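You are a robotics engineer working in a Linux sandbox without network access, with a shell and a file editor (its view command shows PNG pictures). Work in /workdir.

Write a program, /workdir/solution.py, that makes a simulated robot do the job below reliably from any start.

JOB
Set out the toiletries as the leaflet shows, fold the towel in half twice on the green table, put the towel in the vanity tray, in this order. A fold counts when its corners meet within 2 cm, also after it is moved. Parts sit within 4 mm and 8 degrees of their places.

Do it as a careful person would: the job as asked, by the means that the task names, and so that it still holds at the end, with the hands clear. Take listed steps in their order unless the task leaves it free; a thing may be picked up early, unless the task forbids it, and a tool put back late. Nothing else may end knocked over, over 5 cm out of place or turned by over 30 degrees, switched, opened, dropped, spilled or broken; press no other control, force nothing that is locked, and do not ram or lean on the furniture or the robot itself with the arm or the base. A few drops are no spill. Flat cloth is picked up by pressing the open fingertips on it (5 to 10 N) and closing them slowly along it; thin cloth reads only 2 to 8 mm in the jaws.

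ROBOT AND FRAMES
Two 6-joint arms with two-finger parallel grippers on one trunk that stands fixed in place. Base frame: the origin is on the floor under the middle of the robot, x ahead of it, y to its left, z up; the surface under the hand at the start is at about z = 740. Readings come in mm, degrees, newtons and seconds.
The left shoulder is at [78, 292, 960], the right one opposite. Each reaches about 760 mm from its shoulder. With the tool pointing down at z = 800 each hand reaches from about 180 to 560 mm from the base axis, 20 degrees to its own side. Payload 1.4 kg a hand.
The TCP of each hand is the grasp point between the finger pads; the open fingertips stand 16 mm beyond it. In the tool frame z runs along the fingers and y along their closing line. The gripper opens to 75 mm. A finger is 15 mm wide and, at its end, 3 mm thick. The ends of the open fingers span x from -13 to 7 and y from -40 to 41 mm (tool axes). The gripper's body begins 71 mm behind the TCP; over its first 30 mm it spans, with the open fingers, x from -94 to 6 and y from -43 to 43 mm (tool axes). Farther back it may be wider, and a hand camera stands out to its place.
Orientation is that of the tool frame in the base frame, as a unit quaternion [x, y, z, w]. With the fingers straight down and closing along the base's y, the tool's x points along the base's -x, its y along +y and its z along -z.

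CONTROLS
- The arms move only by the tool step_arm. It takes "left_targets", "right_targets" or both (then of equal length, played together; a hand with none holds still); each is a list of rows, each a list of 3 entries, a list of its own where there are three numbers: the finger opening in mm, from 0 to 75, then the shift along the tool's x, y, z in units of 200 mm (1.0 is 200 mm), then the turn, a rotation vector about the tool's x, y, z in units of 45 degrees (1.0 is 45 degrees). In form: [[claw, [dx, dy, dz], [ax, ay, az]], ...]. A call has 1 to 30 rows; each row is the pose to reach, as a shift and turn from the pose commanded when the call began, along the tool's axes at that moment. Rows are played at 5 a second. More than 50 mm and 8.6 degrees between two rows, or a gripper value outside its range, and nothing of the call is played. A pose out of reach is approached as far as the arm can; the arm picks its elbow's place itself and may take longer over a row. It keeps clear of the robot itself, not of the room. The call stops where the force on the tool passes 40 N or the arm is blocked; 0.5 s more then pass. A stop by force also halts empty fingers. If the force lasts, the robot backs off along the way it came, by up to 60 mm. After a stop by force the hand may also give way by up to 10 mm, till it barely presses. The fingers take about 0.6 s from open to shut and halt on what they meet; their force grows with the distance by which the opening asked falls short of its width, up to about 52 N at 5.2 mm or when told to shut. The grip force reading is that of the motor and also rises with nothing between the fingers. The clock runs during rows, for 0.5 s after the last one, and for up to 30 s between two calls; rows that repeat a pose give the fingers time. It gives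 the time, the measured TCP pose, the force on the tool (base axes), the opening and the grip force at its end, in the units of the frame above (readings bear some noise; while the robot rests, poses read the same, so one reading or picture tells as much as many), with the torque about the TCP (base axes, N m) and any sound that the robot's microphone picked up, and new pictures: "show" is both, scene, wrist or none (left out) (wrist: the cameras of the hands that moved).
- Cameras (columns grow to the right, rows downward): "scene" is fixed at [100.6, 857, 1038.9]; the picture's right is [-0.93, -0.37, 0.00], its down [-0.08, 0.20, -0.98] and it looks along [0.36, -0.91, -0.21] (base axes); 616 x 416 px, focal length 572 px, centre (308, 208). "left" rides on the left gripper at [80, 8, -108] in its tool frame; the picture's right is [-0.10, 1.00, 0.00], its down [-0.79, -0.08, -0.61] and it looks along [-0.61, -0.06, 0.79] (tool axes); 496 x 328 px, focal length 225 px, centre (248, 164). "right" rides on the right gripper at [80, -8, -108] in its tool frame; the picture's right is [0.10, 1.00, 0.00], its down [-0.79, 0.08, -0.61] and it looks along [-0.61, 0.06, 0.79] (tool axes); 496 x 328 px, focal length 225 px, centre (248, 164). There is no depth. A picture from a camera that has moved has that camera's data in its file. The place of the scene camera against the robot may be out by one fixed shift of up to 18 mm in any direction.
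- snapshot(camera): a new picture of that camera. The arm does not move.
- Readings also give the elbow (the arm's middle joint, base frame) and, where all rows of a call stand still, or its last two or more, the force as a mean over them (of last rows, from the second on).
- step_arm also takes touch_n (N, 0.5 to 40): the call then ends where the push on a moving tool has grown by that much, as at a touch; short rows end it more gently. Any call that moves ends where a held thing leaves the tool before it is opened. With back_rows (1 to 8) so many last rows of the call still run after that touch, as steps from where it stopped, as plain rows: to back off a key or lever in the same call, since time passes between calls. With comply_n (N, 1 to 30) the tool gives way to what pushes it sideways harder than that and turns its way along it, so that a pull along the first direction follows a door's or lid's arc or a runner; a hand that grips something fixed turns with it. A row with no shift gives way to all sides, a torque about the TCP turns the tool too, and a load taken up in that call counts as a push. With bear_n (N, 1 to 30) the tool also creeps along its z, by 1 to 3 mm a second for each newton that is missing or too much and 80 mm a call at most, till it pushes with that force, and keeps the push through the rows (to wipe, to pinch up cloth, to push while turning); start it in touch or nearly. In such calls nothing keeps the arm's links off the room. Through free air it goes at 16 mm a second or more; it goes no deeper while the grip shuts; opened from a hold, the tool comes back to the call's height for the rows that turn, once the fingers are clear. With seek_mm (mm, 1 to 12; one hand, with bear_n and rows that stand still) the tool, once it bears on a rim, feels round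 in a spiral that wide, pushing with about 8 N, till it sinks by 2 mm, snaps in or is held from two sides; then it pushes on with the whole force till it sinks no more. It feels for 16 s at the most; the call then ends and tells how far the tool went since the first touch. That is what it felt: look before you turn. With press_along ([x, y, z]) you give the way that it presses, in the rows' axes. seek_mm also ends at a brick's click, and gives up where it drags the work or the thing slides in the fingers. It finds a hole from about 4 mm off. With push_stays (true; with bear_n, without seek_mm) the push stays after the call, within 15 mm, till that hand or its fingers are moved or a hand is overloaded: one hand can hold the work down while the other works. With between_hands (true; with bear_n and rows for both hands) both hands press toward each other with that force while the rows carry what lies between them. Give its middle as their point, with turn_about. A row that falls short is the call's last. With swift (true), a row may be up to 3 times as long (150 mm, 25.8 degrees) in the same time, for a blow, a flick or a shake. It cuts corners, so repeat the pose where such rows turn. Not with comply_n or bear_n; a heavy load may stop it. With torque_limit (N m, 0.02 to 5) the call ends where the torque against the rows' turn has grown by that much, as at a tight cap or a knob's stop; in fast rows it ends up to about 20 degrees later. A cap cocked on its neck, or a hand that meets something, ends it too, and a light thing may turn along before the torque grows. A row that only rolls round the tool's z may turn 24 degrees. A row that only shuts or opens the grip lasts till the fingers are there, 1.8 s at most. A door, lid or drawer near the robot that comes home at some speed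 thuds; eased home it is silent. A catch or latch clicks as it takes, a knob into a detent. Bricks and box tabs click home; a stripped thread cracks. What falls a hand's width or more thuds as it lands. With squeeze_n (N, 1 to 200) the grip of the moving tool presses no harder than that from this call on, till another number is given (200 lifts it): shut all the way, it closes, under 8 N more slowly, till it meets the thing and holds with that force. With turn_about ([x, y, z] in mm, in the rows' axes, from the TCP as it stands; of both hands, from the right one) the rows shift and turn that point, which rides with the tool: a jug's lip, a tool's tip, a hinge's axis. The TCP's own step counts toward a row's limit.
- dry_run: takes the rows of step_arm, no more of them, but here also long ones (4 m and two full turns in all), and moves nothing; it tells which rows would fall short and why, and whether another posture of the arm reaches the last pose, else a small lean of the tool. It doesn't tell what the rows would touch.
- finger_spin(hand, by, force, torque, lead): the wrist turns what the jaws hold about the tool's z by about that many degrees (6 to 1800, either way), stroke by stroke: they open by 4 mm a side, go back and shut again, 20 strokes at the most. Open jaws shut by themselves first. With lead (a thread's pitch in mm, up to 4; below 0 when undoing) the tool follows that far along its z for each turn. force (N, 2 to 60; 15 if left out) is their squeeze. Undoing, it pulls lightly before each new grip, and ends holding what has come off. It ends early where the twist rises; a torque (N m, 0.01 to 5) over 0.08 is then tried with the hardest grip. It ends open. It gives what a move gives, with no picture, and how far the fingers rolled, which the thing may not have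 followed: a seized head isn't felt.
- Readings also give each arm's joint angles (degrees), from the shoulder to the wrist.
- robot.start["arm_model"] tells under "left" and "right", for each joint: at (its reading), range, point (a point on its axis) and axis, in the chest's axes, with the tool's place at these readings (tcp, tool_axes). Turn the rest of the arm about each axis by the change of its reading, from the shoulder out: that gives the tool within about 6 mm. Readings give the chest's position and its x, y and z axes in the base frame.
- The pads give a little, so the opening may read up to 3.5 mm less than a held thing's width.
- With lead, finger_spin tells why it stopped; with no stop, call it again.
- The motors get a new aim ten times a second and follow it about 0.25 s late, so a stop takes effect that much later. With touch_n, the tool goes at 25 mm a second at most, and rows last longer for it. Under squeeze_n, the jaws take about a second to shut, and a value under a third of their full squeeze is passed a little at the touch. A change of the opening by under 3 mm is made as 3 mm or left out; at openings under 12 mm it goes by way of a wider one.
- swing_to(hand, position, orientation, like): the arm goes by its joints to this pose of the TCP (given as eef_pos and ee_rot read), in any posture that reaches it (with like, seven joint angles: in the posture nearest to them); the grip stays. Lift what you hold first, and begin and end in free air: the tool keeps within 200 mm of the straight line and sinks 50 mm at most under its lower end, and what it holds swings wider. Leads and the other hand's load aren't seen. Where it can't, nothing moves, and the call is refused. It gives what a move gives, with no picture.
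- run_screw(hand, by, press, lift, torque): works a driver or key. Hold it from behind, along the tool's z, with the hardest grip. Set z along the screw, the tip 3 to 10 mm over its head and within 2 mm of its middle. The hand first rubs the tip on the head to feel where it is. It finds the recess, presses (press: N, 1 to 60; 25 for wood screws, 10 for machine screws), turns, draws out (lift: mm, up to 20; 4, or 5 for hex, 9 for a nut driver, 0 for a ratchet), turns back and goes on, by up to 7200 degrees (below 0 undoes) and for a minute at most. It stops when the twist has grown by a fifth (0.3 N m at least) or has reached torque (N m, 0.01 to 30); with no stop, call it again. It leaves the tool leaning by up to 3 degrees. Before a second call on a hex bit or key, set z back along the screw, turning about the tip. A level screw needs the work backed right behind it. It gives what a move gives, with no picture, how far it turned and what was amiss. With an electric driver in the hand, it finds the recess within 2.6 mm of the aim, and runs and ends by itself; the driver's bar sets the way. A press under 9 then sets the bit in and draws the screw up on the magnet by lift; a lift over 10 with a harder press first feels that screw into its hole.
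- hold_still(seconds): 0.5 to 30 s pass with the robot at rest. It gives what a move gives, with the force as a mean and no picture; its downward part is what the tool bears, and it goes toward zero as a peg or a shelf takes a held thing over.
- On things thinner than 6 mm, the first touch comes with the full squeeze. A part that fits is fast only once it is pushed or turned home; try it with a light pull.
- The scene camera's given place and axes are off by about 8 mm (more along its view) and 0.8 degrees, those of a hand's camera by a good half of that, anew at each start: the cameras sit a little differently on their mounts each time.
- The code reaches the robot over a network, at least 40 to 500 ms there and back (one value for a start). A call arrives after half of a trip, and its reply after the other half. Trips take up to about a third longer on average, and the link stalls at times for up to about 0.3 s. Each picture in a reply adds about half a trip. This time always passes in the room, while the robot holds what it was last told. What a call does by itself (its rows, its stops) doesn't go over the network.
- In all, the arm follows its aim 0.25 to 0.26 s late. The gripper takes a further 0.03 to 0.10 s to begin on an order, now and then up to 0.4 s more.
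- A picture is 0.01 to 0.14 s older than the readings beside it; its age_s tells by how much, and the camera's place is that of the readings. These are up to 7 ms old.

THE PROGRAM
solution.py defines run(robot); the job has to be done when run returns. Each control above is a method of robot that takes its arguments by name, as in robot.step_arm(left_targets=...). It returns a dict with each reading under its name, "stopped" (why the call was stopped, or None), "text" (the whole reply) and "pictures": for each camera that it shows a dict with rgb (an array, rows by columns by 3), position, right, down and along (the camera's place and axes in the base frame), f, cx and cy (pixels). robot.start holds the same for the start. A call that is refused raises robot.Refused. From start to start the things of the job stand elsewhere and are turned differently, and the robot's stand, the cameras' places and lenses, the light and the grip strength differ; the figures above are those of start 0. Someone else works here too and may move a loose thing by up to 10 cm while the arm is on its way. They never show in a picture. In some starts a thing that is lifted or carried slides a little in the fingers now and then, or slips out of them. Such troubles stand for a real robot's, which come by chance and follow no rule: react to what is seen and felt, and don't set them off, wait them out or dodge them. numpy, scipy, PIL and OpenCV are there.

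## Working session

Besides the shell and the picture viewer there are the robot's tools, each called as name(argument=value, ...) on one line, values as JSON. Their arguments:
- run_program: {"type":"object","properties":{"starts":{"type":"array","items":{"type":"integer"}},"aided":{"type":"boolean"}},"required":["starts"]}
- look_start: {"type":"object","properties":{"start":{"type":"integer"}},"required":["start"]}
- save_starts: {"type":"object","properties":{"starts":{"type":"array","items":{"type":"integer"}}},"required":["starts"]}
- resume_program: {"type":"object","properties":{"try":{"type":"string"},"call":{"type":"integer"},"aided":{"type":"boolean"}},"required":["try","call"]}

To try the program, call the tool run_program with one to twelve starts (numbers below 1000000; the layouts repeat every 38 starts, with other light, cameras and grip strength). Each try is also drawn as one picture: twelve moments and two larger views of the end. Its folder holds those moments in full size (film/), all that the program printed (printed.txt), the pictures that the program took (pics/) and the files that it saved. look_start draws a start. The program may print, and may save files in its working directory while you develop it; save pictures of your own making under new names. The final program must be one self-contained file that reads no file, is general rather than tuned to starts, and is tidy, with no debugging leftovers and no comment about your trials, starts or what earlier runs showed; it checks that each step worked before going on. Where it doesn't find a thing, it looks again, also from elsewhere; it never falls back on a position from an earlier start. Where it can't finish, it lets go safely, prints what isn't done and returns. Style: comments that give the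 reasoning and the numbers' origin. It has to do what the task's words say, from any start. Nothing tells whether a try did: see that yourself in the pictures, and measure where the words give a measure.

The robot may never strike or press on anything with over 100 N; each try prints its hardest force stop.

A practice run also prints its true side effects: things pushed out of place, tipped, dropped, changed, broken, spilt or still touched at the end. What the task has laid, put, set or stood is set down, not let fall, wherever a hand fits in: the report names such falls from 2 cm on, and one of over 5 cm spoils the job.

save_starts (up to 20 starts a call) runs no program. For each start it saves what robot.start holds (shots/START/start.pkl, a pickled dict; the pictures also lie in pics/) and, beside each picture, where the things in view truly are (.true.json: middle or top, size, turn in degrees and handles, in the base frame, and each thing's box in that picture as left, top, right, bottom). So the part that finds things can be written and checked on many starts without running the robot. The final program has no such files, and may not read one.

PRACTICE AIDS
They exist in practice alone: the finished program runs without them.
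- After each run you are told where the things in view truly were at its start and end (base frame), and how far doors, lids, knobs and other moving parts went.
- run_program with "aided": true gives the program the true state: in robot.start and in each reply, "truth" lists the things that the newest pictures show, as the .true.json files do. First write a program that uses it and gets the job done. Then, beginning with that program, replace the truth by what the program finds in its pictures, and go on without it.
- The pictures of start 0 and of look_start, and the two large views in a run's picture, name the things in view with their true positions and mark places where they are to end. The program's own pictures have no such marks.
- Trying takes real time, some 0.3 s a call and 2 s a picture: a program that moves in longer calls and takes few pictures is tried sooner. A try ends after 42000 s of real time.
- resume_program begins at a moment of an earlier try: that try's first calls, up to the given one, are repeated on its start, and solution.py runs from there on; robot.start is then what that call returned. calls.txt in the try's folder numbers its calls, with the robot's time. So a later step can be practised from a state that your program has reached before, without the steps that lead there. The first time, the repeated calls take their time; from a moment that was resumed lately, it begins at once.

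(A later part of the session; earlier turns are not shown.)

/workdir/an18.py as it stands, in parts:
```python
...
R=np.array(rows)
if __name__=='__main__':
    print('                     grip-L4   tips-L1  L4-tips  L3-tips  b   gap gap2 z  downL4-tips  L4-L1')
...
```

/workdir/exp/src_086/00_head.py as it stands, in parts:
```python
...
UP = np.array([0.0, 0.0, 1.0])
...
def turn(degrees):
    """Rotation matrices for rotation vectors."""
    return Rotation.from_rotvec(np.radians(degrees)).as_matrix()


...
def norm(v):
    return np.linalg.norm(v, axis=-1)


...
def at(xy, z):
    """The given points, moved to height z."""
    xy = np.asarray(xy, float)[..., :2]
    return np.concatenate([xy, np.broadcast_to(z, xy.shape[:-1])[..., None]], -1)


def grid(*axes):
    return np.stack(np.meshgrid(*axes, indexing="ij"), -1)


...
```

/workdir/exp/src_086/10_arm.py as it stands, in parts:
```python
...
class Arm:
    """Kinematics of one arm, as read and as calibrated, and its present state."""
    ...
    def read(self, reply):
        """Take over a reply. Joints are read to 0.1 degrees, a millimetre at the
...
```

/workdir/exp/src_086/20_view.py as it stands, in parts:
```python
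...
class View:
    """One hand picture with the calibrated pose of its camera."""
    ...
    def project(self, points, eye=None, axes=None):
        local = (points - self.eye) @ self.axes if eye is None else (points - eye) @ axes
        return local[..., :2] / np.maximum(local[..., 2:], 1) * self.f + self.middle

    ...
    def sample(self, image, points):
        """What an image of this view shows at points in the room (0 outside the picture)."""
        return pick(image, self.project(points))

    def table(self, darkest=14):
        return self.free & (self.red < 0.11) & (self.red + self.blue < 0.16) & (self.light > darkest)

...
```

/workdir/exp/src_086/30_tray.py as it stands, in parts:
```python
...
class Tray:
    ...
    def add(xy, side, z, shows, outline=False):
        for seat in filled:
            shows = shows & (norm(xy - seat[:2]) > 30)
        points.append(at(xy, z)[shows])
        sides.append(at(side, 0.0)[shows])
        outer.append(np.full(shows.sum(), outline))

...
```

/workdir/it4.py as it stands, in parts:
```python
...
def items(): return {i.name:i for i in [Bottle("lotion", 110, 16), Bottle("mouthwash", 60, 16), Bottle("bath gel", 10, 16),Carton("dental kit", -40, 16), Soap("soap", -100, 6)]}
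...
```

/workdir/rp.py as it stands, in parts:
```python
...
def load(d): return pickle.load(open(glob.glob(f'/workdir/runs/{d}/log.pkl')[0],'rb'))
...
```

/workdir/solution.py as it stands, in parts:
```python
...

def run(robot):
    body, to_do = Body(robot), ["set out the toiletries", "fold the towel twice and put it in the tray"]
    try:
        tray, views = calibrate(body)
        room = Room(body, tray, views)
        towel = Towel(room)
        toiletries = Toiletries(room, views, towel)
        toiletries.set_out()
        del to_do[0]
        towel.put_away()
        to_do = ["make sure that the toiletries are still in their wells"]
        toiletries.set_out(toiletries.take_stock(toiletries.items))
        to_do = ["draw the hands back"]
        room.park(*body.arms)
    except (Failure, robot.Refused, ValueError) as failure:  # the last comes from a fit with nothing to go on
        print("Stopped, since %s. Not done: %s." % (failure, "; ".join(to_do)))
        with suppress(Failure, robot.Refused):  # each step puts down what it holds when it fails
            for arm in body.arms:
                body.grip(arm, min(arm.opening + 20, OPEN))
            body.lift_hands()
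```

```bash
cd /workdir && cat > an25.py <<'E'
"""call numbers of the pictures taken just before each pinch"""
import sys,glob
for d in sorted(glob.glob(f'runs/{sys.argv[1]}_start*')):
    C=[l.split() for l in open(d+'/calls.txt')]; t=[float(c[1]) for c in C]; n=[c[3] for c in C]
    out=[]
    for i in range(len(C)-6):
        if n[i]=='snapshot' and n[i+1:i+5]==['step_arm']*4 and 4.5<t[i+3]-t[i+2]<5.9 and 1.2<t[i+2]-t[i+1]<2.4:
            k=1
            while i+k<len(n) and n[i+k]=='step_arm': k+=1
            out.append((int(C[i][0]),k-1))
    print(d,len(C),out[-7:])
E
python3 an25.py 086; python3 an23.py 072 073 074 075 076 077 085 | awk '{print}' | tail -90; cp exp/probe.txt solution.py; sed -i 's/^def run(robot):/def run(robot):\n    print("stopped:", robot.start["stopped"], "| out of reach" * ("hand out of reach" in robot.start["text"]))/' solution.py; cp solution.py exp/probe.txt
```

```text
runs/086_start1223 484 [(353, 5), (393, 5), (460, 9)]
runs/086_start1224 496 [(248, 7), (371, 5), (410, 5), (472, 9)]
runs/086_start1225 509 [(247, 7), (293, 7), (384, 5), (424, 5), (485, 9)]
runs/086_start1226 500 [(364, 5), (403, 5), (470, 9)]
runs/086_start1227 459 [(323, 5), (362, 5), (407, 7), (434, 9)]
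runs/086_start1228 495 [(365, 5), (404, 5), (470, 9)]
runs/086_start1229 840 [(466, 5), (510, 10), (543, 5), (580, 5), (713, 5), (752, 5), (816, 9)]
runs/086_start1230 613 [(298, 7), (317, 7), (425, 5), (485, 5), (524, 5), (569, 6), (589, 9)]
runs/086_start1231 567 [(263, 7), (380, 4), (388, 5), (442, 5), (543, 9)]
runs/086_start1232 580 [(315, 7), (457, 5), (496, 5), (556, 9)]
runs/086_start1233 533 [(341, 4), (349, 5), (405, 5), (444, 5), (508, 9)]
runs/086_start1234 546 [(328, 7), (407, 4), (415, 5), (454, 5), (521, 9)]
short    3 bare  2 | true right   9 left   1 | L3-L4  16 L4  -8 read  12 final  17 073_start1069
short    3 bare  0 | true right   9 left   2 | L3-L4  16 L4  -5 read  15 final  17 074_start1065
short    5 bare  0 | true right  12 left   6 | L3-L4  14 L4  -1 read  14 final  12 073_start1063
short    5 bare  0 | true right  12 left   7 | L3-L4  20 L4   0 read  22 final  -1 076_start1099
short    5 bare  0 | true right  11 left   6 | L3-L4  12 L4   6 read  14 final  15 072_start1052
short    6 bare  0 | true right  11 left  -1 | L3-L4  15 L4  -4 read  14 final  10 076_start1083
short    7 bare  0 | true right  12 left   4 | L3-L4  13 L4   2 read  11 final  13 077_start1102
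short    7 bare  0 | true right  15 left  -6 | L3-L4  13 L4  -6 read  12 final  13 075_start1085
short    7 bare  0 | true right  15 left   5 | L3-L4  13 L4  -6 read  12 final  15 077_start1103
short    7 bare  0 | true right  11 left   4 | L3-L4  12 L4  -1 read   8 final  14 074_start1081
short    7 bare  0 | true right  12 left   2 | L3-L4  16 L4  -4 read  14 final  15 077_start1107
short    8 bare  0 | true right  13 left   3 | L3-L4  15 L4   1 read  14 final  13 073_start1071
short    8 bare  0 | true right  13 left   4 | L3-L4  11 L4   1 read  11 final  11 077_start1106
short    8 bare  1 | true right  15 left   0 | L3-L4  14 L4  -9 read  17 final  14 085_start1222
short    8 bare  0 | true right  11 left   4 | L3-L4  16 L4  -5 read  14 final  20 077_start1100
short    8 bare  1 | true right  11 left   0 | L3-L4  17 L4  -5 read  16 final  17 073_start1062
short    8 bare  0 | true right  12 left   3 | L3-L4  11 L4  -2 read  10 final  11 085_start1214
short    8 bare  3 | true right  12 left  -4 | L3-L4  15 L4  -4 read  14 final  14 072_start1058
short    9 bare  2 | true right  13 left   1 | L3-L4  16 L4 -10 read  15 final  15 085_start1216
short    9 bare  4 | true right  17 left -24 | L3-L4  10 L4 -10 read  14 final  22 074_start1078
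short    9 bare  0 | true right  15 left   3 | L3-L4   9 L4   0 read  10 final   8 074_start1082
short    9 bare  0 | true right  14 left   4 | L3-L4  17 L4  -2 read  18 final  15 075_start1084
short    9 bare  0 | true right  13 left   4 | L3-L4  15 L4   0 read  16 final  13 075_start1061
short    9 bare  0 | true right  15 left   2 | L3-L4  12 L4  -2 read  11 final  12 076_start1096
short    9 bare  0 | true right  13 left   4 | L3-L4   9 L4   0 read  11 final  10 077_start1105
short    9 bare  0 | true right  14 left   5 | L3-L4  13 L4   0 read  12 final  12 085_start1217
short   10 bare  0 | true right  15 left   6 | L3-L4   7 L4   8 read   5 final  12 072_start1057
short   10 bare  1 | true right  11 left  -1 | L3-L4  16 L4  -8 read  13 final  14 076_start1092
short   10 bare  0 | true right  17 left   3 | L3-L4   9 L4   3 read   9 final  11 076_start1093
short   10 bare  0 | true right  15 left   4 | L3-L4   4 L4   1 read   5 final   7 077_start1101
short   10 bare  1 | true right  11 left  -1 | L3-L4  17 L4  -6 read  18 final  14 076_start1060
short   10 bare  0 | true right  15 left   7 | L3-L4  11 L4   4 read   2 final  11 074_start1075
short   10 bare  0 | true right  13 left   5 | L3-L4  14 L4   0 read  10 final  13 072_start1055
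short   11 bare  0 | true right  14 left   9 | L3-L4   9 L4   2 read   7 final   9 077_start1104
short   11 bare  0 | true right  14 left   2 | L3-L4  13 L4   0 read  13 final  12 072_start1049
short   11 bare  0 | true right  12 left   3 | L3-L4  14 L4  -2 read  12 final  16 085_start1213
short   11 bare  0 | true right  12 left   5 | L3-L4  16 L4   0 read  12 final  14 073_start1070
short   11 bare  0 | true right  15 left  -1 | L3-L4  12 L4  -2 read  13 final  10 072_start1061
short   11 bare  0 | true right  17 left   6 | L3-L4   6 L4   6 read   3 final   7 075_start1031
short   11 bare  0 | true right  16 left  -5 | L3-L4  14 L4  -4 read  13 final  12 076_start1095
short   11 bare  1 | true right  15 left  11 | L3-L4   8 L4  17 read   4 final  21 075_start1086
short   12 bare  0 | true right  14 left   7 | L3-L4  13 L4   4 read  16 final  11 072_start1056
short   12 bare  1 | true right  16 left   2 | L3-L4  13 L4   1 read  11 final  11 077_start1121
short   12 bare  0 | true right  20 left   5 | L3-L4   9 L4   2 read   6 final  11 073_start1064
short   12 bare  0 | true right  18 left   3 | L3-L4  10 L4   1 read   7 final  11 075_start1078
short   12 bare  0 | true right  15 left   6 | L3-L4   9 L4   2 read   8 final  11 076_start1089
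short   12 bare  0 | true right  14 left   5 | L3-L4  14 L4   3 read  12 final  13 074_start1069
short   12 bare  1 | true right   9 left  -2 | L3-L4  14 L4   1 read  11 final  12 076_start1094
short   12 bare  0 | true right  15 left   5 | L3-L4  13 L4  -6 read  11 final  11 077_start1108
short   13 bare  0 | true right  16 left   2 | L3-L4  13 L4  -5 read  13 final  13 085_start1220
short   13 bare  0 | true right  20 left   7 | L3-L4   9 L4   4 read   6 final  10 076_start1090
short   13 bare  0 | true right  18 left   4 | L3-L4   8 L4   0 read   9 final   8 072_start1050
short   13 bare  0 | true right  14 left   4 | L3-L4  15 L4   1 read  17 final  13 072_start1054
short   13 bare  0 | true right  20 left  -1 | L3-L4   7 L4  -5 read  12 final  13 085_start1235
short   13 bare  0 | true right  12 left   6 | L3-L4  16 L4  -1 read  13 final  16 085_start1219
short   13 bare  0 | true right  13 left   4 | L3-L4  12 L4  -4 read  12 final  12 085_start1215
short   14 bare  0 | true right  21 left   3 | L3-L4   7 L4   2 read   4 final  10 073_start1073
short   14 bare  1 | true right  16 left   3 | L3-L4  10 L4   7 read  10 final  14 072_start1051
short   14 bare  0 | true right  17 left   7 | L3-L4   9 L4  -2 read  10 final  12 073_start1067
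short   14 bare  0 | true right  14 left   1 | L3-L4  12 L4  -3 read   8 final  15 076_start1091
short   14 bare  0 | true right  21 left   5 | L3-L4  16 L4  -9 read  14 final  13 077_start1109
short   14 bare  0 | true right  20 left  -1 | L3-L4  11 L4   1 read  16 final  13 085_start1212
short   14 bare  0 | true right  17 left   5 | L3-L4  14 L4  -3 read   8 final  12 074_start1074
short   14 bare  0 | true right  16 left   6 | L3-L4  12 L4  -2 read  11 final  11 074_start1079
short   15 bare  1 | true right  15 left   4 | L3-L4  10 L4  -5 read  10 final  14 085_start1221
short   15 bare  0 | true right  14 left   1 | L3-L4  14 L4   1 read  11 final  12 076_start1097
short   15 bare  1 | true right  16 left  -1 | L3-L4  14 L4 -16 read  16 final  17 076_start1099
short   16 bare  0 | true right  19 left   2 | L3-L4  11 L4  -8 read  12 final  18 075_start1088
short   16 bare  0 | true right  16 left   4 | L3-L4  10 L4   6 read   8 final  13 075_start1065
short   16 bare  0 | true right  19 left   2 | L3-L4  12 L4  -6 read  10 final  12 085_start1218
short   17 bare  0 | true right  22 left  -1 | L3-L4  14 L4 -10 read  19 final  14 075_start1098
short   17 bare  0 | true right  20 left   2 | L3-L4  11 L4  -4 read  11 final   7 072_start1059
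short   18 bare  0 | true right  24 left   2 | L3-L4   4 L4  -9 read  16 final  21 075_start1081
short   18 bare  0 | true right  21 left   3 | L3-L4   2 L4  -8 read  11 final  13 074_start1080
short   18 bare  0 | true right  20 left   1 | L3-L4   9 L4  -5 read  12 final  11 074_start1077
short   18 bare  1 | true right  21 left   1 | L3-L4  14 L4 -14 read  17 final  18 073_start1072
short   18 bare  0 | true right  21 left  -1 | L3-L4   7 L4  -8 read  14 final  16 075_start1087
short   19 bare  0 | true right  20 left   1 | L3-L4   5 L4  -4 read   9 final   7 074_start1076
short   19 bare  0 | true right  19 left   8 | L3-L4   1 L4   0 read  13 final  15 073_start1066
short   20 bare  2 | true right  28 left  -3 | L3-L4  -3 L4 -13 read  17 final  19 075_start1083
short   20 bare  0 | true right  24 left  -1 | L3-L4   7 L4  -7 read   7 final  10 073_start1068
short   22 bare  0 | true right  25 left   1 | L3-L4  -6 L4  -5 read  12 final  17 072_start1053
0 5 2 [ 2.98  0.78  9.    1.5  16.   -6.5  13.26 17.  ] [0.02 0.78 0.   0.5  0.   1.5  1.76 0.  ]
5 8 13 [ 6.73  0.16 12.54  2.92 14.15 -2.   13.54 12.62] [1.03 0.28 1.5  3.38 2.25 3.94 3.29 4.57]
8 11 20 [ 9.39  0.69 13.7   1.6  12.2  -1.55 11.46 12.6 ] [0.8  1.12 1.73 6.55 3.61 4.47 4.25 3.22]
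11 14 23 [12.18  0.27 15.57  3.57 11.39  0.96 10.31 12.17] [0.89 0.3  2.95 3.35 2.99 4.83 3.66 2.82]
14 17 13 [15.03  0.18 17.38  2.62 12.23 -4.31 11.85 13.54] [0.85 0.29 2.5  2.65 1.97 5.44 3.35 1.99]
17 40 11 [18.98  0.41 22.09  1.27  4.64 -7.   12.62 14.  ] [1.46 0.54 2.64 2.67 5.65 3.88 2.96 4.55]
```

resume_program(try="086_start1234", call=233, aided=true)

```text
start 1234: the program ran to its end; ended at 308 s after 1 calls; force stops 0; side effects: none; picture: runs/091_start1234/film.png
truly, at the start (base frame, mm): lotion bottle middle [430.0, 13.0, 779.0], turned 128.0 degrees; mouthwash bottle middle [344.0, -117.0, 779.0], turned 152.0 degrees; bath gel bottle middle [405.0, -411.0, 779.0], turned -161.0 degrees; dental kit middle [360.0, -515.0, 785.0], turned 126.0 degrees; wrapped soap middle [334.0, -284.0, 750.0], turned 35.0 degrees; towel middle [524.0, 189.0, 762.0], its own corners [[513.0, 224.0, 743.0], [621.0, 156.0, 743.0], [572.0, 96.0, 769.0], [410.0, 230.0, 743.0]], 28% lying open; green table top [630.0, 70.0, 740.0], turned -90.0 degrees; vanity tray top [520.0, -191.0, 746.0], turned -90.0 degrees; vanity tray middle [520.0, -225.0, 752.0], turned -90.0 degrees
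truly, at the end (base frame, mm): lotion bottle middle [629.0, -329.0, 787.0], turned 82.0 degrees; mouthwash bottle middle [581.0, -328.0, 787.0], turned 120.0 degrees; bath gel bottle middle [529.0, -328.0, 787.0], turned -136.0 degrees; dental kit middle [480.0, -329.0, 793.0], turned 91.0 degrees; wrapped soap middle [332.0, -285.0, 750.0], turned 33.0 degrees; towel middle [524.0, 189.0, 762.0], its own corners [[513.0, 224.0, 743.0], [621.0, 156.0, 743.0], [572.0, 96.0, 769.0], [410.0, 230.0, 743.0]], 28% lying open; green table top [630.0, 70.0, 740.0], turned -90.0 degrees; vanity tray top [520.0, -191.0, 746.0], turned -90.0 degrees; vanity tray middle [520.0, -225.0, 752.0], turned -90.0 degrees
stopped: stopped in row 4 (right hand): the held thing left the tool; the commanded pose is now the measured one 
gaps 74.9 35.4 [330.4, -283.3, 816.0]
[[513.0, 224.0, 743.0], [621.0, 156.0, 743.0], [572.0, 96.0, 769.0], [410.0, 230.0, 743.0]] [524.0, 189.0, 762.0] 817.0
```

resume_program(try="086_start1232", call=106, aided=true)

```text
start 1232: the program ran to its end; ended at 168 s after 1 calls; force stops 0; side effects: none; picture: runs/092_start1232/film.png
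truly, at the start (base frame, mm): lotion bottle middle [335.0, 105.0, 779.0], turned 105.0 degrees; mouthwash bottle middle [391.0, 128.0, 779.0], turned -112.0 degrees; bath gel bottle middle [267.0, -137.0, 779.0], turned -45.0 degrees; dental kit middle [266.0, -340.0, 785.0], turned 44.0 degrees; wrapped soap middle [391.0, -355.0, 750.0], turned -179.0 degrees; towel middle [445.0, 325.0, 762.0], its own corners [[455.0, 360.0, 743.0], [507.0, 245.0, 744.0], [432.0, 222.0, 775.0], [371.0, 429.0, 743.0]], 28% lying open; green table top [580.0, 120.0, 740.0], turned -90.0 degrees; vanity tray top [470.0, -141.0, 746.0], turned -90.0 degrees; vanity tray middle [470.0, -175.0, 752.0], turned -90.0 degrees
truly, at the end (base frame, mm): lotion bottle middle [580.0, -278.0, 787.0], turned 57.0 degrees; mouthwash bottle middle [450.0, 45.0, 779.0], turned -130.0 degrees; bath gel bottle middle [267.0, -137.0, 779.0], turned -45.0 degrees; dental kit middle [266.0, -340.0, 785.0], turned 44.0 degrees; wrapped soap middle [391.0, -355.0, 750.0], turned -179.0 degrees; towel middle [445.0, 325.0, 762.0], its own corners [[455.0, 360.0, 743.0], [507.0, 245.0, 744.0], [432.0, 222.0, 775.0], [371.0, 429.0, 743.0]], 28% lying open; green table top [580.0, 120.0, 740.0], turned -90.0 degrees; vanity tray top [470.0, -141.0, 746.0], turned -90.0 degrees; vanity tray middle [470.0, -175.0, 752.0], turned -90.0 degrees; leaflet middle [790.0, 93.0, 873.0], turned -98.0 degrees
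stopped: stopped in row 6 (right hand): the held thing left the tool; the commanded pose is now the measured one 
gaps 75.0 0.0 [490.7, -12.7, 844.2]
[[455.0, 360.0, 743.0], [507.0, 245.0, 744.0], [432.0, 222.0, 775.0], [371.0, 429.0, 743.0]] [445.0, 325.0, 762.0] 817.0
```

resume_program(try="086_start1231", call=346, aided=true)

```text
start 1231: the program ran to its end; ended at 536 s after 1 calls; force stops 0; side effects: van towel is still touched; picture: runs/093_start1231/film.png
truly, at the start (base frame, mm): lotion bottle middle [565.0, 114.0, 779.0], turned 4.0 degrees; mouthwash bottle middle [372.0, -79.0, 779.0], turned -161.0 degrees; bath gel bottle middle [460.0, -393.0, 779.0], turned -28.0 degrees; dental kit middle [347.0, -332.0, 785.0], turned -27.0 degrees; wrapped soap middle [381.0, -211.0, 750.0], turned -54.0 degrees; towel middle [590.0, 283.0, 762.0], its own corners [[591.0, 318.0, 743.0], [655.0, 212.0, 744.0], [584.0, 178.0, 767.0], [499.0, 371.0, 743.0]], 27% lying open; green table top [680.0, 120.0, 740.0], turned -90.0 degrees; vanity tray top [570.0, -141.0, 746.0], turned -90.0 degrees; vanity tray middle [570.0, -175.0, 752.0], turned -90.0 degrees
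truly, at the end (base frame, mm): lotion bottle middle [679.0, -278.0, 787.0], turned -30.0 degrees; mouthwash bottle middle [630.0, -278.0, 787.0], turned 157.0 degrees; bath gel bottle middle [581.0, -278.0, 787.0], turned -19.0 degrees; dental kit middle [530.0, -278.0, 793.0], turned -91.0 degrees; wrapped soap middle [469.0, -279.0, 768.0], turned -57.0 degrees; towel middle [517.0, 225.0, 743.0], its own corners [[611.0, 444.0, 748.0], [682.0, 57.0, 743.0], [428.0, 11.0, 747.0], [369.0, 383.0, 752.0]], 97% lying open; green table top [680.0, 120.0, 740.0], turned -90.0 degrees; vanity tray top [570.0, -141.0, 746.0], turned -90.0 degrees; vanity tray middle [570.0, -175.0, 752.0], turned -90.0 degrees
stopped: stopped in row 17 (right hand): the held thing left the tool; the commanded pose is now the measured one 
gaps 5.9 5.0 [422.2, 41.4, 763.8]
[[611.0, 444.0, 748.0], [682.0, 57.0, 743.0], [428.0, 11.0, 747.0], [368.0, 383.0, 752.0]] [517.0, 225.0, 743.0] 752.0
```

resume_program(try="086_start1231", call=481, aided=true)

```text
start 1231: the program ran to its end; ended at 822 s after 1 calls; force stops 0; side effects: van towel is still touched; picture: runs/094_start1231/film.png
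truly, at the start (base frame, mm): lotion bottle middle [565.0, 114.0, 779.0], turned 4.0 degrees; mouthwash bottle middle [372.0, -79.0, 779.0], turned -161.0 degrees; bath gel bottle middle [460.0, -393.0, 779.0], turned -28.0 degrees; dental kit middle [347.0, -332.0, 785.0], turned -27.0 degrees; wrapped soap middle [381.0, -211.0, 750.0], turned -54.0 degrees; towel middle [590.0, 283.0, 762.0], its own corners [[591.0, 318.0, 743.0], [655.0, 212.0, 744.0], [584.0, 178.0, 767.0], [499.0, 371.0, 743.0]], 27% lying open; green table top [680.0, 120.0, 740.0], turned -90.0 degrees; vanity tray top [570.0, -141.0, 746.0], turned -90.0 degrees; vanity tray middle [570.0, -175.0, 752.0], turned -90.0 degrees
truly, at the end (base frame, mm): lotion bottle middle [679.0, -278.0, 787.0], turned -30.0 degrees; mouthwash bottle middle [630.0, -278.0, 787.0], turned 157.0 degrees; bath gel bottle middle [581.0, -278.0, 787.0], turned -19.0 degrees; dental kit middle [530.0, -278.0, 793.0], turned -91.0 degrees; wrapped soap middle [469.0, -279.0, 768.0], turned -57.0 degrees; towel middle [453.0, 214.0, 746.0], its own corners [[380.0, 408.0, 743.0], [403.0, 10.0, 743.0], [393.0, 25.0, 748.0], [381.0, 409.0, 755.0]], 51% lying open; green table top [680.0, 120.0, 740.0], turned -90.0 degrees; vanity tray top [570.0, -141.0, 746.0], turned -90.0 degrees; vanity tray middle [570.0, -175.0, 752.0], turned -90.0 degrees; leaflet middle [882.0, 37.0, 873.0], turned -79.0 degrees
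stopped: stopped in row 13 (left hand): the held thing left the tool; the commanded pose is now the measured one 
gaps 17.8 42.6 [274.1, -398.5, 1001.5]
[[380.0, 408.0, 743.0], [403.0, 11.0, 743.0], [393.0, 25.0, 748.0], [381.0, 409.0, 755.0]] [453.0, 214.0, 746.0] 760.0
```

resume_program(try="086_start1229", call=548, aided=true)

```text
start 1229: the program ran to its end; ended at 930 s after 1 calls; force stops 0; side effects: van towel is still touched; picture: runs/095_start1229/film.png
truly, at the start (base frame, mm): lotion bottle middle [270.0, 115.0, 779.0], turned -143.0 degrees; mouthwash bottle middle [284.0, -80.0, 779.0], turned -58.0 degrees; bath gel bottle middle [272.0, -160.0, 779.0], turned 47.0 degrees; dental kit middle [286.0, -343.0, 785.0], turned 84.0 degrees; wrapped soap middle [260.0, -235.0, 750.0], turned -88.0 degrees; towel middle [490.0, 289.0, 761.0], its own corners [[498.0, 322.0, 743.0], [557.0, 204.0, 743.0], [498.0, 183.0, 768.0], [399.0, 400.0, 743.0]], 30% lying open; green table top [580.0, 170.0, 740.0], turned -90.0 degrees; vanity tray top [470.0, -91.0, 746.0], turned -90.0 degrees; vanity tray middle [470.0, -125.0, 752.0], turned -90.0 degrees
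truly, at the end (base frame, mm): lotion bottle middle [581.0, -228.0, 787.0], turned 158.0 degrees; mouthwash bottle middle [531.0, -229.0, 787.0], turned -119.0 degrees; bath gel bottle middle [480.0, -229.0, 787.0], turned 13.0 degrees; dental kit middle [431.0, -229.0, 793.0], turned 90.0 degrees; wrapped soap middle [370.0, -230.0, 768.0], turned -156.0 degrees; towel middle [352.0, 347.0, 801.0], its own corners [[282.0, 476.0, 744.0], [357.0, 161.0, 743.0], [292.0, 217.0, 749.0], [352.0, 462.0, 1002.0]], 37% lying open; green table top [580.0, 170.0, 740.0], turned -90.0 degrees; vanity tray top [470.0, -91.0, 746.0], turned -90.0 degrees; vanity tray middle [470.0, -125.0, 752.0], turned -90.0 degrees
stopped: stopped in row 7 (right hand): the held thing left the tool; the commanded pose is now the measured one 
gaps 2.7 0.0 [297.3, 96.7, 1004.9]
[[282.0, 476.0, 744.0], [357.0, 161.0, 743.0], [291.0, 217.0, 754.0], [352.0, 462.0, 1002.0]] [351.0, 347.0, 802.0] 1002.0
```

```bash
cd /workdir && cp exp/final_086.txt solution.py && md5sum solution.py
```

```text
d01cb31842ea0184d435cb4ccdc87860  solution.py
```

```bash
cd /workdir && grep -l top_inset an*.py; for f in $(grep -l top_inset an*.py); do echo "--- $f"; cat $f; done | head -120; cat src/20_view.py; cat build.py; grep -n -A14 "FOLD1" runs/085_start1212/notes.txt | cut -c1-220; grep -n -B14 "FOLD1" runs/085_start1212/notes.txt | cut -c1-220
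```

```text
# ---------------------------------------------------------------- pictures

def camera_axes(picture):
    return turn(turn_of(np.c_[picture["right"], picture["down"], picture["along"]]))


def log_colour(rgb):
    """log(red / green) and log(blue / green): these hardly change in a shadow."""
    logs = np.log(cv2.GaussianBlur(rgb.astype(np.float32), (0, 0), 0.8) + 3)
    return logs[..., 0] - logs[..., 1], logs[..., 2] - logs[..., 1]


def table_colour(rgb):
    """The table's colour in one camera. All colours are measured against it,
    which takes out the cast of that camera and of the light."""
    red, blue = log_colour(rgb)
    green = (red + blue < -0.18) & (red < 0.04) & (red > -0.4) & (blue > -0.45) & (rgb[..., 1] > 45)
    return np.array([np.median(red[green]), np.median(blue[green])]) if green.any() else np.array([-0.19, -0.17])


class View:
    """One hand picture with the calibrated pose of its camera."""

    def __init__(self, arm, picture):
        self.arm, self.opening = arm, arm.opening
        self.f, self.middle = picture["f"], np.array([picture["cx"], picture["cy"]]) - 0.5
        self.size = np.array(picture["rgb"].shape[1::-1])
        self.rgb = picture["rgb"] * np.exp([-arm.white[0], 0, -arm.white[1]]).astype(np.float32)
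        self.light = self.rgb.mean(2)
        self.red, self.blue = log_colour(self.rgb)
        # The picture's own pose is given more finely than the joint readings.
        R = camera_axes(picture) @ arm.eye_axes.T
        read_p, read_R = arm.chain(arm.q)[:2]
        miss = np.r_[picture["position"] - R @ arm.eye - read_p[0], turn_of(R @ read_R[0].T)]
        self.q = arm.q + np.linalg.solve(arm.jacobian(arm.q)[0], miss) + arm.slack
        self.place()

    def place(self):
        """Work out the camera's pose and what its own hand hides, by the present calibration."""
        self.eye, self.axes = self.arm.camera(*self.arm.pose(self.q))
        finger = np.array([(7, 0, 15), (7, 3, 15), (-6, 0, 16), (6, 24, -60), (6, 28, -72), (6, 19, -45),
                           (6, 0, -72), (-94, 0, -58), (-94, 24, -72)], float)
        parts = [(finger + [0, self.opening / 2, 0]) * [1, side, 1] for side in (-1, 1)]
        parts.append(grid([-94.0, 6.0], [-45.0, 45.0], [-100.0, -63.0]).reshape(-1, 3))
        hand = np.zeros(self.light.shape, np.uint8)
        for part in parts:
            cv2.fillConvexPoly(hand, cv2.convexHull(np.rint(self.project(part, *self.arm.mount())).astype(np.int32)), 1)
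        self.free = cv2.dilate(hand, np.ones((5, 5), np.uint8)) == 0

    def project(self, points, eye=None, axes=None):
        local = (points - self.eye) @ self.axes if eye is None else (points - eye) @ axes
        return local[..., :2] / np.maximum(local[..., 2:], 1) * self.f + self.middle

    def rays(self, pixels):
        return at((pixels - self.middle) / self.f, 1.0) @ self.axes.T

    def hit(self, pixels, z):
        """Where the pixels' rays meet the level z."""
        rays = self.rays(pixels)
        return self.eye + rays * ((z - self.eye[2]) / np.minimum(rays[..., 2:], -1e-3))

    def sample(self, image, points):
        """What an image of this view shows at points in the room (0 outside the picture)."""
        return pick(image, self.project(points))

    def table(self, darkest=14):
        return self.free & (self.red < 0.11) & (self.red + self.blue < 0.16) & (self.light > darkest)

    def wood(self):
        return self.free & (self.red > 0.37) & (self.blue < -0.08)


def pick(image, pixels):
    columns, rows = np.reshape(pixels, (-1, 2)).T
    return ndimage.map_coordinates(np.asarray(image, np.float32), [rows, columns], order=1).reshape(pixels.shape[:-1])


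def strongest(slopes, offsets):
    """For each row of slopes across an edge: where it peaks, to a fraction of a step, and how high."""
    rows, i = np.arange(len(slopes)), slopes[:, 1:-1].argmax(1) + 1
    before, peak, after = slopes[rows, i - 1], slopes[rows, i], slopes[rows, i + 1]
    fraction = np.clip(0.5 * (before - after) / (before - 2 * peak + after - 1e-9), -0.5, 0.5)
    proper = (peak >= np.maximum(before, after)) & (np.minimum(before, after) > 0)
    return offsets[i] + fraction * (offsets[1] - offsets[0]), peak * proper


"""build.py [exp file] | build.py final"""
import sys,glob
arg=sys.argv[1] if len(sys.argv)>1 else None
src=''.join(open(f).read() for f in sorted(glob.glob('/workdir/src/[0-9]*.py')))
if arg=='final':
    src=''.join(l for l in src.splitlines(True) if not l.rstrip().endswith('#dbg')).rstrip()+'\n'
else:
    if arg: src+=open(arg).read()
    src+=open('/workdir/src/dev.py').read()
compile(src,'solution.py','exec')
open('/workdir/solution.py','w').write(src)
494:[1487] FOLD1 [[-15,192,3],[-13,-202,3],[-16,-182,14],[-16,191,15]]   D [1, 21]
495-[1500] shot 3 cover 0.54 [[120. 642. 743.] [257. 273. 743.] [247. 291. 754.] [120. 641. 755.]] 0.52
496-[1500]   widths [143.1 142.3]
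497-[1500] strip [[-15,192,3],[-13,-202,3],[-16,-182,14],[-16,191,15]]   D [1, 21]
498-[1503]   corner left [115.1 647.9 742.8] -25.50 [0.83 1.  ]
499-[1503]   inset 2 [8.48 3.   0.  ] True
500-[1506]   corner left [254.2 269.7 742.8] 64.50 [0.83 1.  ]
501-[1506]   inset 2 [-1.07 15.    0.  ] True
502-[1506]   inside -6.00 14.46 26.70
503-[1514]   pinch left [ 2.49  0.04 -0.12] gap 3.90 [ 3.4 -2.2  5.1] pitch 0 felt -0.68
504-[1515] pinched [[-15,192,3],[-3,-197,11],[-17,-181,18],[-16,191,15]] tips [[31,-172,7]] D [1, 22]
505-[1517]   led left [ 1.54 -1.46 -0.12] [0 0 0] gap 3.90
506-[1519] over [[-15,192,3],[7,-65,77],[-2,-46,73],[0,-1,12]] tips [[33,145,73]] D [66]
507-[1520]   led left [ 1.1  -0.23  1.45] [0 0 0] gap 3.90
508-[1521] down [[-15,193,3],[21,-34,47],[5,-1,33],[-1,-1,7]] tips [[32,178,28]] D [40]
480-[1473]   led right [-2.53  1.25 -0.63] [ 0 50  8] gap 2.30
481-[1474]   led left [-1.95 -2.6  -3.26] [ 0  0 32] gap 2.30
482-[1474]   led right [-2.2   1.35  4.28] [ 0 50 16] gap 2.30
483-[1476] hanging [[-35,190,47],[-39,-200,51],[-22,-189,315],[-30,189,319]] tips [[-22,176,316],[-22,-177,319]] D [5, 20]
484-[1477]   led left [ 0.95 -0.91  0.9 ] [0 0 0] gap 2.30
485-[1477]   led right [-2.15  2.05  2.19] [ 0 50 40] gap 2.30
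486-[1478]   led left [ 1.51 -0.96 -1.65] [0 0 0] gap 2.30
487-[1478]   led right [ 4.41 -1.41  0.95] [ 0 50  0] gap 2.30
488-[1482]   corner left [110.8 656.2 742.8] -27.40 [0.85 1.  ]
489-[1482]   corner right [251.7 272.  742.8] 62.60 [0.79 1.  ]
490-[1483] coming back [[-14,193,3],[-16,-199,3],[54,-190,80],[56,186,85]] tips [[57,177,80],[60,-179,81]] D [70, 71]
491-[1484]   led left [ 2.66 -0.73 -0.17] [0 0 0] gap 2.30
492-[1484]   led right [ 1.32 -0.19  2.02] [ 0 55  0] gap 2.30
493-[1484] down [[-14,192,3],[-16,-200,3],[-2,-171,16],[-1,192,26]] tips [[-2,185,20],[-3,-157,19]] D [13, 32]
494:[1487] FOLD1 [[-15,192,3],[-13,-202,3],[-16,-182,14],[-16,191,15]]   D [1, 21]
```

```bash
cd /workdir && cat > in0.py <<'E'
"""collect the close looks at corners, with the truth"""
import sys,re,glob,pickle,numpy as np,os
G={}
exec(''.join(open(f).read() for f in sorted(glob.glob('src/[0-9]*.py')))+open('src/dev.py').read(),G); globals().update({k:v for k,v in G.items() if not k.startswith('__')})
out=[]
for d in sorted(glob.glob('runs/0[6-8]*_start*')):
    if not os.path.exists(d+'/log.pkl'): continue
    T=open(d+'/notes.txt').read()
    ms=list(re.finditer(r'\[(\d+)\]\s+corner left \[(.*?)\] (\S+) .*\n\[\d+\]\s+inset (\d) \[(.*?)\] (\w+)',T))
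    if not ms: continue
    L=pickle.load(open(d+'/log.pkl','rb')); snaps,objs=pickle.load(open(d+'/state.pkl','rb'))
    for m in ms:
        k=int(m[1]); r=L[k][2]
        if not r['pictures']: continue
        t=[t for t in r.get('truth') or [] if t['name']=='towel']
        if not t: continue
        out.append(dict(d=d[5:],k=k,corner=np.array(m[2].split(),float),inward=float(m[3]),layers=int(m[4]),read=np.array(m[5].split(),float),good=m[6]=='True',pic=r['pictures']['left'],arm=snaps[k][0],C=np.array(t[0]['own_corners'])))
pickle.dump(out,open('in0.pkl','wb')); print(len(out))
E
python3 in0.py; cat > in1.py <<'E'
import sys,re,glob,pickle,numpy as np,os
G={}
exec(''.join(open(f).read() for f in sorted(glob.glob('src/[0-9]*.py')))+open('src/dev.py').read(),G); globals().update({k:v for k,v in G.items() if not k.startswith('__')})
np.set_printoptions(linewidth=200,suppress=True,precision=1)
D=pickle.load(open('in0.pkl','rb'))
def view_of(e):
    a=Arm.__new__(Arm); a.__dict__.update(e['arm'])
    return View(a,dict(e['pic'],rgb=cv2.imdecode(e['pic']['rgb'],1)))
RIGHT=[]
for e in D:
    if e['layers']==2 and e['inward']>0:
        C=e['C']; P=C[np.argsort(norm((C-e['corner'])[:,:2]))[:2]]; P=P[np.argsort(P[:,2])]
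        e['true']=(P[1]-P[0])@turn((e['inward']-45)*UP); e['z']=P[:,2]-740; e['off']=(P[0]-e['corner'])@turn((e['inward']-45)*UP)
        e['own']=e['read']@turn((e['inward']-45)*UP)
        e['view']=view_of(e); RIGHT.append(e)
if __name__=='__main__':
    print(len(RIGHT))
    RIGHT.sort(key=lambda e:e['true'][1]-e['own'][1])
    E=np.array([e['true'][1]-e['own'][1] for e in RIGHT]); print(E.mean(),E.std(),np.median(E))
    pick_=RIGHT[:8]+RIGHT[len(RIGHT)//2-4:len(RIGHT)//2+4]+RIGHT[-16:]
    tiles=[]
    for e in pick_:
        g=at(grid(np.arange(-12,68,.36),np.arange(-12,58,.36)),0.)
        pts=at(e['corner']+g@turn((45-e['inward'])*UP),753.)
        im=cv2.remap(e['view'].rgb,e['view'].project(pts).astype(np.float32),None,cv2.INTER_CUBIC)
        im=np.clip(im*[.83,1,.85],0,255).astype(np.uint8).copy()
        cv2.circle(im,(int((e['true'][1]+12)/.36),int((e['true'][0]+12)/.36)),2,(255,0,0),-1)
        cv2.circle(im,(33,33),2,(0,255,255),-1)
        cv2.putText(im,'%s'%e['d'].replace('start',''),(2,200),0,.4,(0,0,255))
        cv2.putText(im,'t%d,%d z%d,%d r%d'%(*e['true'][:2].round(),*e['z'],round(e['own'][1])),(2,215),0,.4,(0,0,255))
        tiles.append(im)
    cv2.imwrite('/tmp/in1.png',np.vstack([np.hstack(tiles[i:i+8]) for i in range(0,32,8)])[...,::-1])
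E
python3 in1.py
```

```text
468
167
1.5183222372444607 10.205485275350819 2.9163857119328256
```

View /tmp/in1.png

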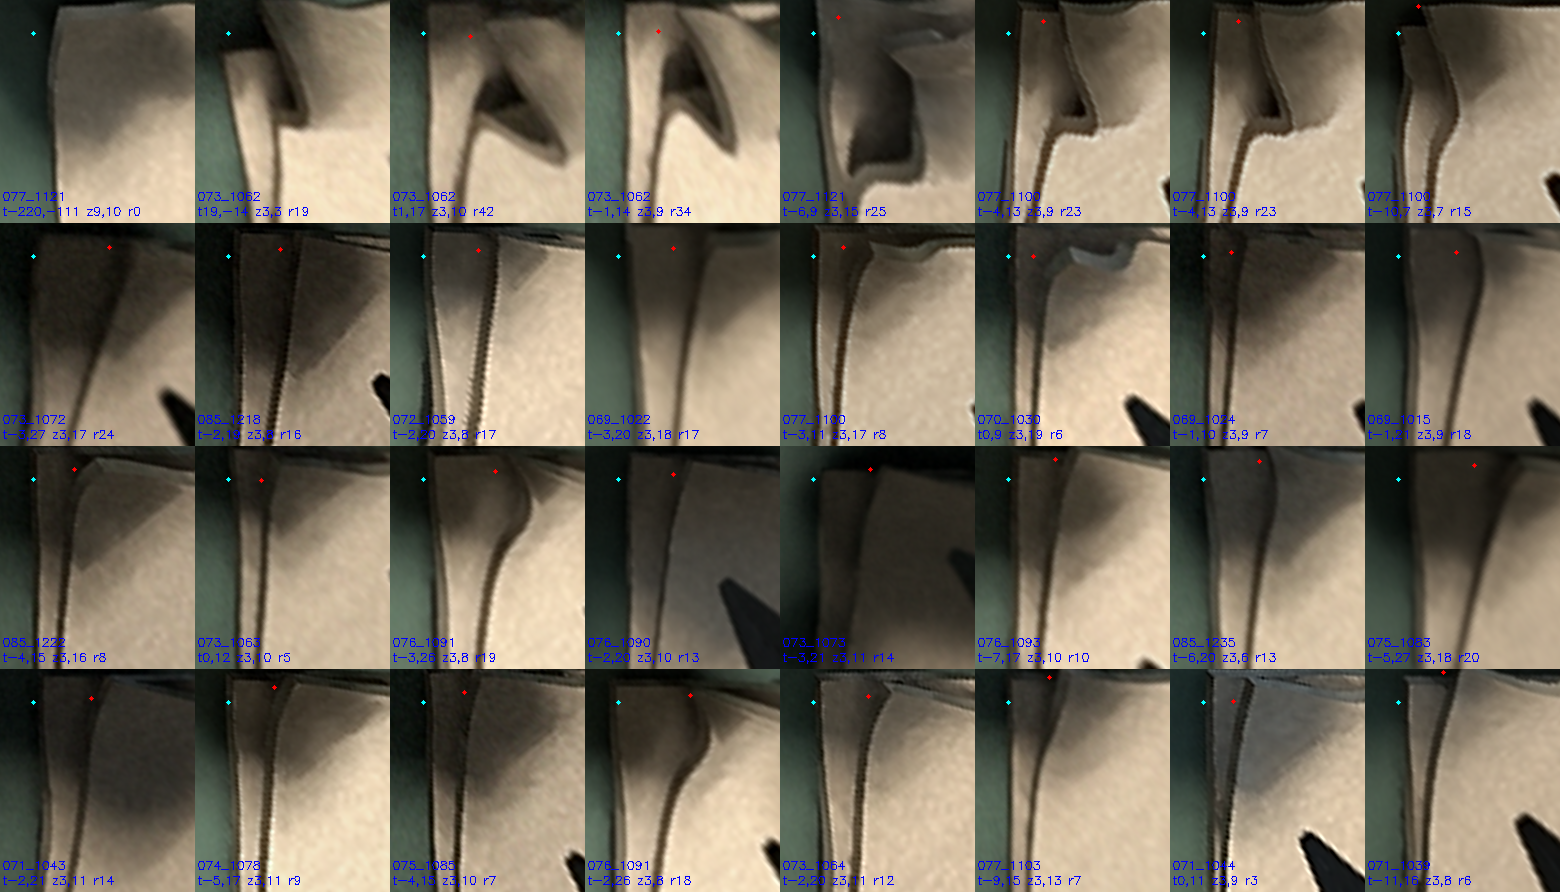

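```bash
cd /workdir && cat > in2.py <<'E'
from in1 import *
R=[e for e in RIGHT if abs(e['true'][0])<14 and 0<e['true'][1]<35]
seen=set(); R=[e for e in R if (k:=(e['d'],tuple(e['C'].ravel()))) not in seen and not seen.add(k)]
print(len(R))
t=np.array([e['true'][1] for e in R]); tx=np.array([e['true'][0] for e in R]); old=np.array([e['own'][1] for e in R])
depths=np.arange(-8.,45,.5); rows=np.arange(-3,60,1.5)
for e in R:
    g=at(grid(rows,depths),0.); pts=at(e['corner']+g@turn((45-e['inward'])*UP),753.); v=e['view']
    e['L']=v.sample(np.log(cv2.GaussianBlur(v.light,(0,0),.8)+10),pts)
    e['edge']=depths[0]+.5*v.sample(v.table(4),at(pts,743.))[:,:36].sum(1)
    e['eye']=(v.eye-e['corner'])@turn((e['inward']-45)*UP)
def rep(name,r):
    ok=(old<22)
    d=(t-r)[ok]; m=np.median(d); print('%-30s bias %.1f sd %.2f mad %.2f  p90 %.1f max %.1f min %.1f'%(name,m,d.std(),1.48*np.median(abs(d-m)),np.percentile(abs(d-m),90),(d-m).max(),(d-m).min()))
if __name__=='__main__':
  print('true',t.mean(),t.std(),'across',tx.mean(),tx.std(),'eye',np.mean([e['eye'] for e in R],0),np.std([e['eye'] for e in R],0))
  rep('old',old)
  for lo,hi in ((0,9),(0,15),(3,15),(3,21),(6,18),(9,24),(12,30),(24,52)):
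    k=(rows>=lo)&(rows<=hi)
    for th in (0.02,0.03,0.04):
        r=[]
        for e in R:
            fine,coarse=(2*ndimage.gaussian_filter(e['L'],(1,b),(0,1)) for b in (2,10))
            r.append(np.median(((fine-coarse>th)*depths).max(1)[k]))
        rep('thr %d-%d %.2f'%(lo,hi,th),np.array(r))
    r=[];r2=[]
    for e in R:
        s=ndimage.gaussian_filter(e['L'],(1.5,2.5),(0,2))*(depths>4)
        r.append(np.median(depths[s.argmax(1)][k])); r2.append(r[-1]-np.median(e['edge'][(rows>=max(lo,6))&(rows<=hi+6)]))
    rep('valley %d-%d'%(lo,hi),np.array(r)); rep('valley-edge',np.array(r2))
E
python3 in2.py
```

```text
153
true 14.825651549906082 4.659932792442511 across -2.846073537399395 3.0517294253528804 eye [-99.5 -82.8 157.9] [13.2 11.8  9.4]
old                            bias 3.0 sd 2.72 mad 2.74  p90 4.2 max 6.7 min -11.2
thr 0-9 0.02                   bias -14.5 sd 10.70 mad 13.40  p90 17.3 max 11.2 min -23.6
thr 0-9 0.03                   bias -8.6 sd 9.30 mad 4.75  p90 21.1 max 5.4 min -29.1
thr 0-9 0.04                   bias -7.7 sd 6.48 mad 3.15  p90 9.8 max 20.4 min -26.8
valley 0-9                     bias -4.1 sd 3.42 mad 2.84  p90 4.6 max 14.3 min -20.5
valley-edge                    bias 2.7 sd 3.07 mad 2.09  p90 3.6 max 14.4 min -20.7
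thr 0-15 0.02                  bias -11.6 sd 10.48 mad 9.69  p90 19.9 max 8.9 min -26.5
thr 0-15 0.03                  bias -8.1 sd 8.26 mad 3.88  p90 19.6 max 5.9 min -29.5
thr 0-15 0.04                  bias -7.5 sd 4.85 mad 2.99  p90 4.8 max 5.2 min -25.5
valley 0-15                    bias -3.5 sd 2.81 mad 2.98  p90 4.7 max 5.4 min -8.3
valley-edge                    bias 3.3 sd 2.38 mad 2.18  p90 3.5 max 5.7 min -8.8
thr 3-15 0.02                  bias -11.6 sd 10.82 mad 10.36  p90 20.2 max 9.3 min -26.6
thr 3-15 0.03                  bias -8.1 sd 8.14 mad 4.21  p90 19.6 max 6.4 min -29.5
thr 3-15 0.04                  bias -7.1 sd 4.42 mad 3.04  p90 4.8 max 5.3 min -22.3
valley 3-15                    bias -3.5 sd 2.86 mad 2.99  p90 4.3 max 5.4 min -11.4
valley-edge                    bias 3.3 sd 2.51 mad 2.40  p90 3.7 max 5.7 min -12.3
thr 3-21 0.02                  bias -11.2 sd 10.67 mad 9.81  p90 20.3 max 9.9 min -26.9
thr 3-21 0.03                  bias -7.7 sd 7.07 mad 3.83  p90 9.8 max 6.9 min -30.0
thr 3-21 0.04                  bias -7.0 sd 3.72 mad 3.26  p90 4.7 max 6.2 min -21.9
valley 3-21                    bias -3.2 sd 2.88 mad 3.29  p90 4.6 max 5.9 min -8.7
valley-edge                    bias 3.7 sd 2.60 mad 2.72  p90 3.9 max 6.4 min -8.6
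thr 6-18 0.02                  bias -11.7 sd 10.92 mad 11.13  p90 20.0 max 10.4 min -26.5
thr 6-18 0.03                  bias -7.7 sd 8.22 mad 3.96  p90 18.7 max 6.9 min -30.0
thr 6-18 0.04                  bias -7.0 sd 4.38 mad 3.28  p90 4.8 max 6.2 min -28.2
valley 6-18                    bias -3.5 sd 2.99 mad 3.20  p90 4.6 max 6.2 min -11.4
valley-edge                    bias 3.6 sd 2.73 mad 2.67  p90 3.9 max 6.4 min -12.5
thr 9-24 0.02                  bias -9.8 sd 11.11 mad 9.77  p90 21.7 max 10.0 min -26.4
thr 9-24 0.03                  bias -7.0 sd 6.42 mad 3.70  p90 6.3 max 7.7 min -28.7
thr 9-24 0.04                  bias -6.5 sd 3.79 mad 3.72  p90 5.2 max 7.2 min -25.2
valley 9-24                    bias -3.0 sd 2.83 mad 3.55  p90 4.6 max 7.2 min -5.7
valley-edge                    bias 4.2 sd 2.61 mad 2.97  p90 4.0 max 6.9 min -7.1
thr 12-30 0.02                 bias -7.5 sd 9.18 mad 4.96  p90 19.5 max 8.7 min -26.5
thr 12-30 0.03                 bias -6.4 sd 5.00 mad 3.44  p90 5.1 max 7.6 min -25.9
thr 12-30 0.04                 bias -6.0 sd 3.99 mad 3.66  p90 4.8 max 7.7 min -25.8
valley 12-30                   bias -2.5 sd 2.90 mad 3.15  p90 4.7 max 7.7 min -9.2
valley-edge                    bias 4.7 sd 2.70 mad 2.76  p90 4.0 max 7.6 min -10.8
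thr 24-52 0.02                 bias -4.6 sd 5.70 mad 3.44  p90 5.7 max 8.5 min -30.4
thr 24-52 0.03                 bias -4.4 sd 4.30 mad 3.22  p90 5.1 max 8.3 min -29.6
thr 24-52 0.04                 bias -4.1 sd 4.24 mad 3.09  p90 5.2 max 8.0 min -29.4
valley 24-52                   bias -0.5 sd 5.31 mad 3.05  p90 5.2 max 11.8 min -38.5
valley-edge                    bias 6.6 sd 5.34 mad 2.70  p90 4.7 max 14.8 min -39.8
```

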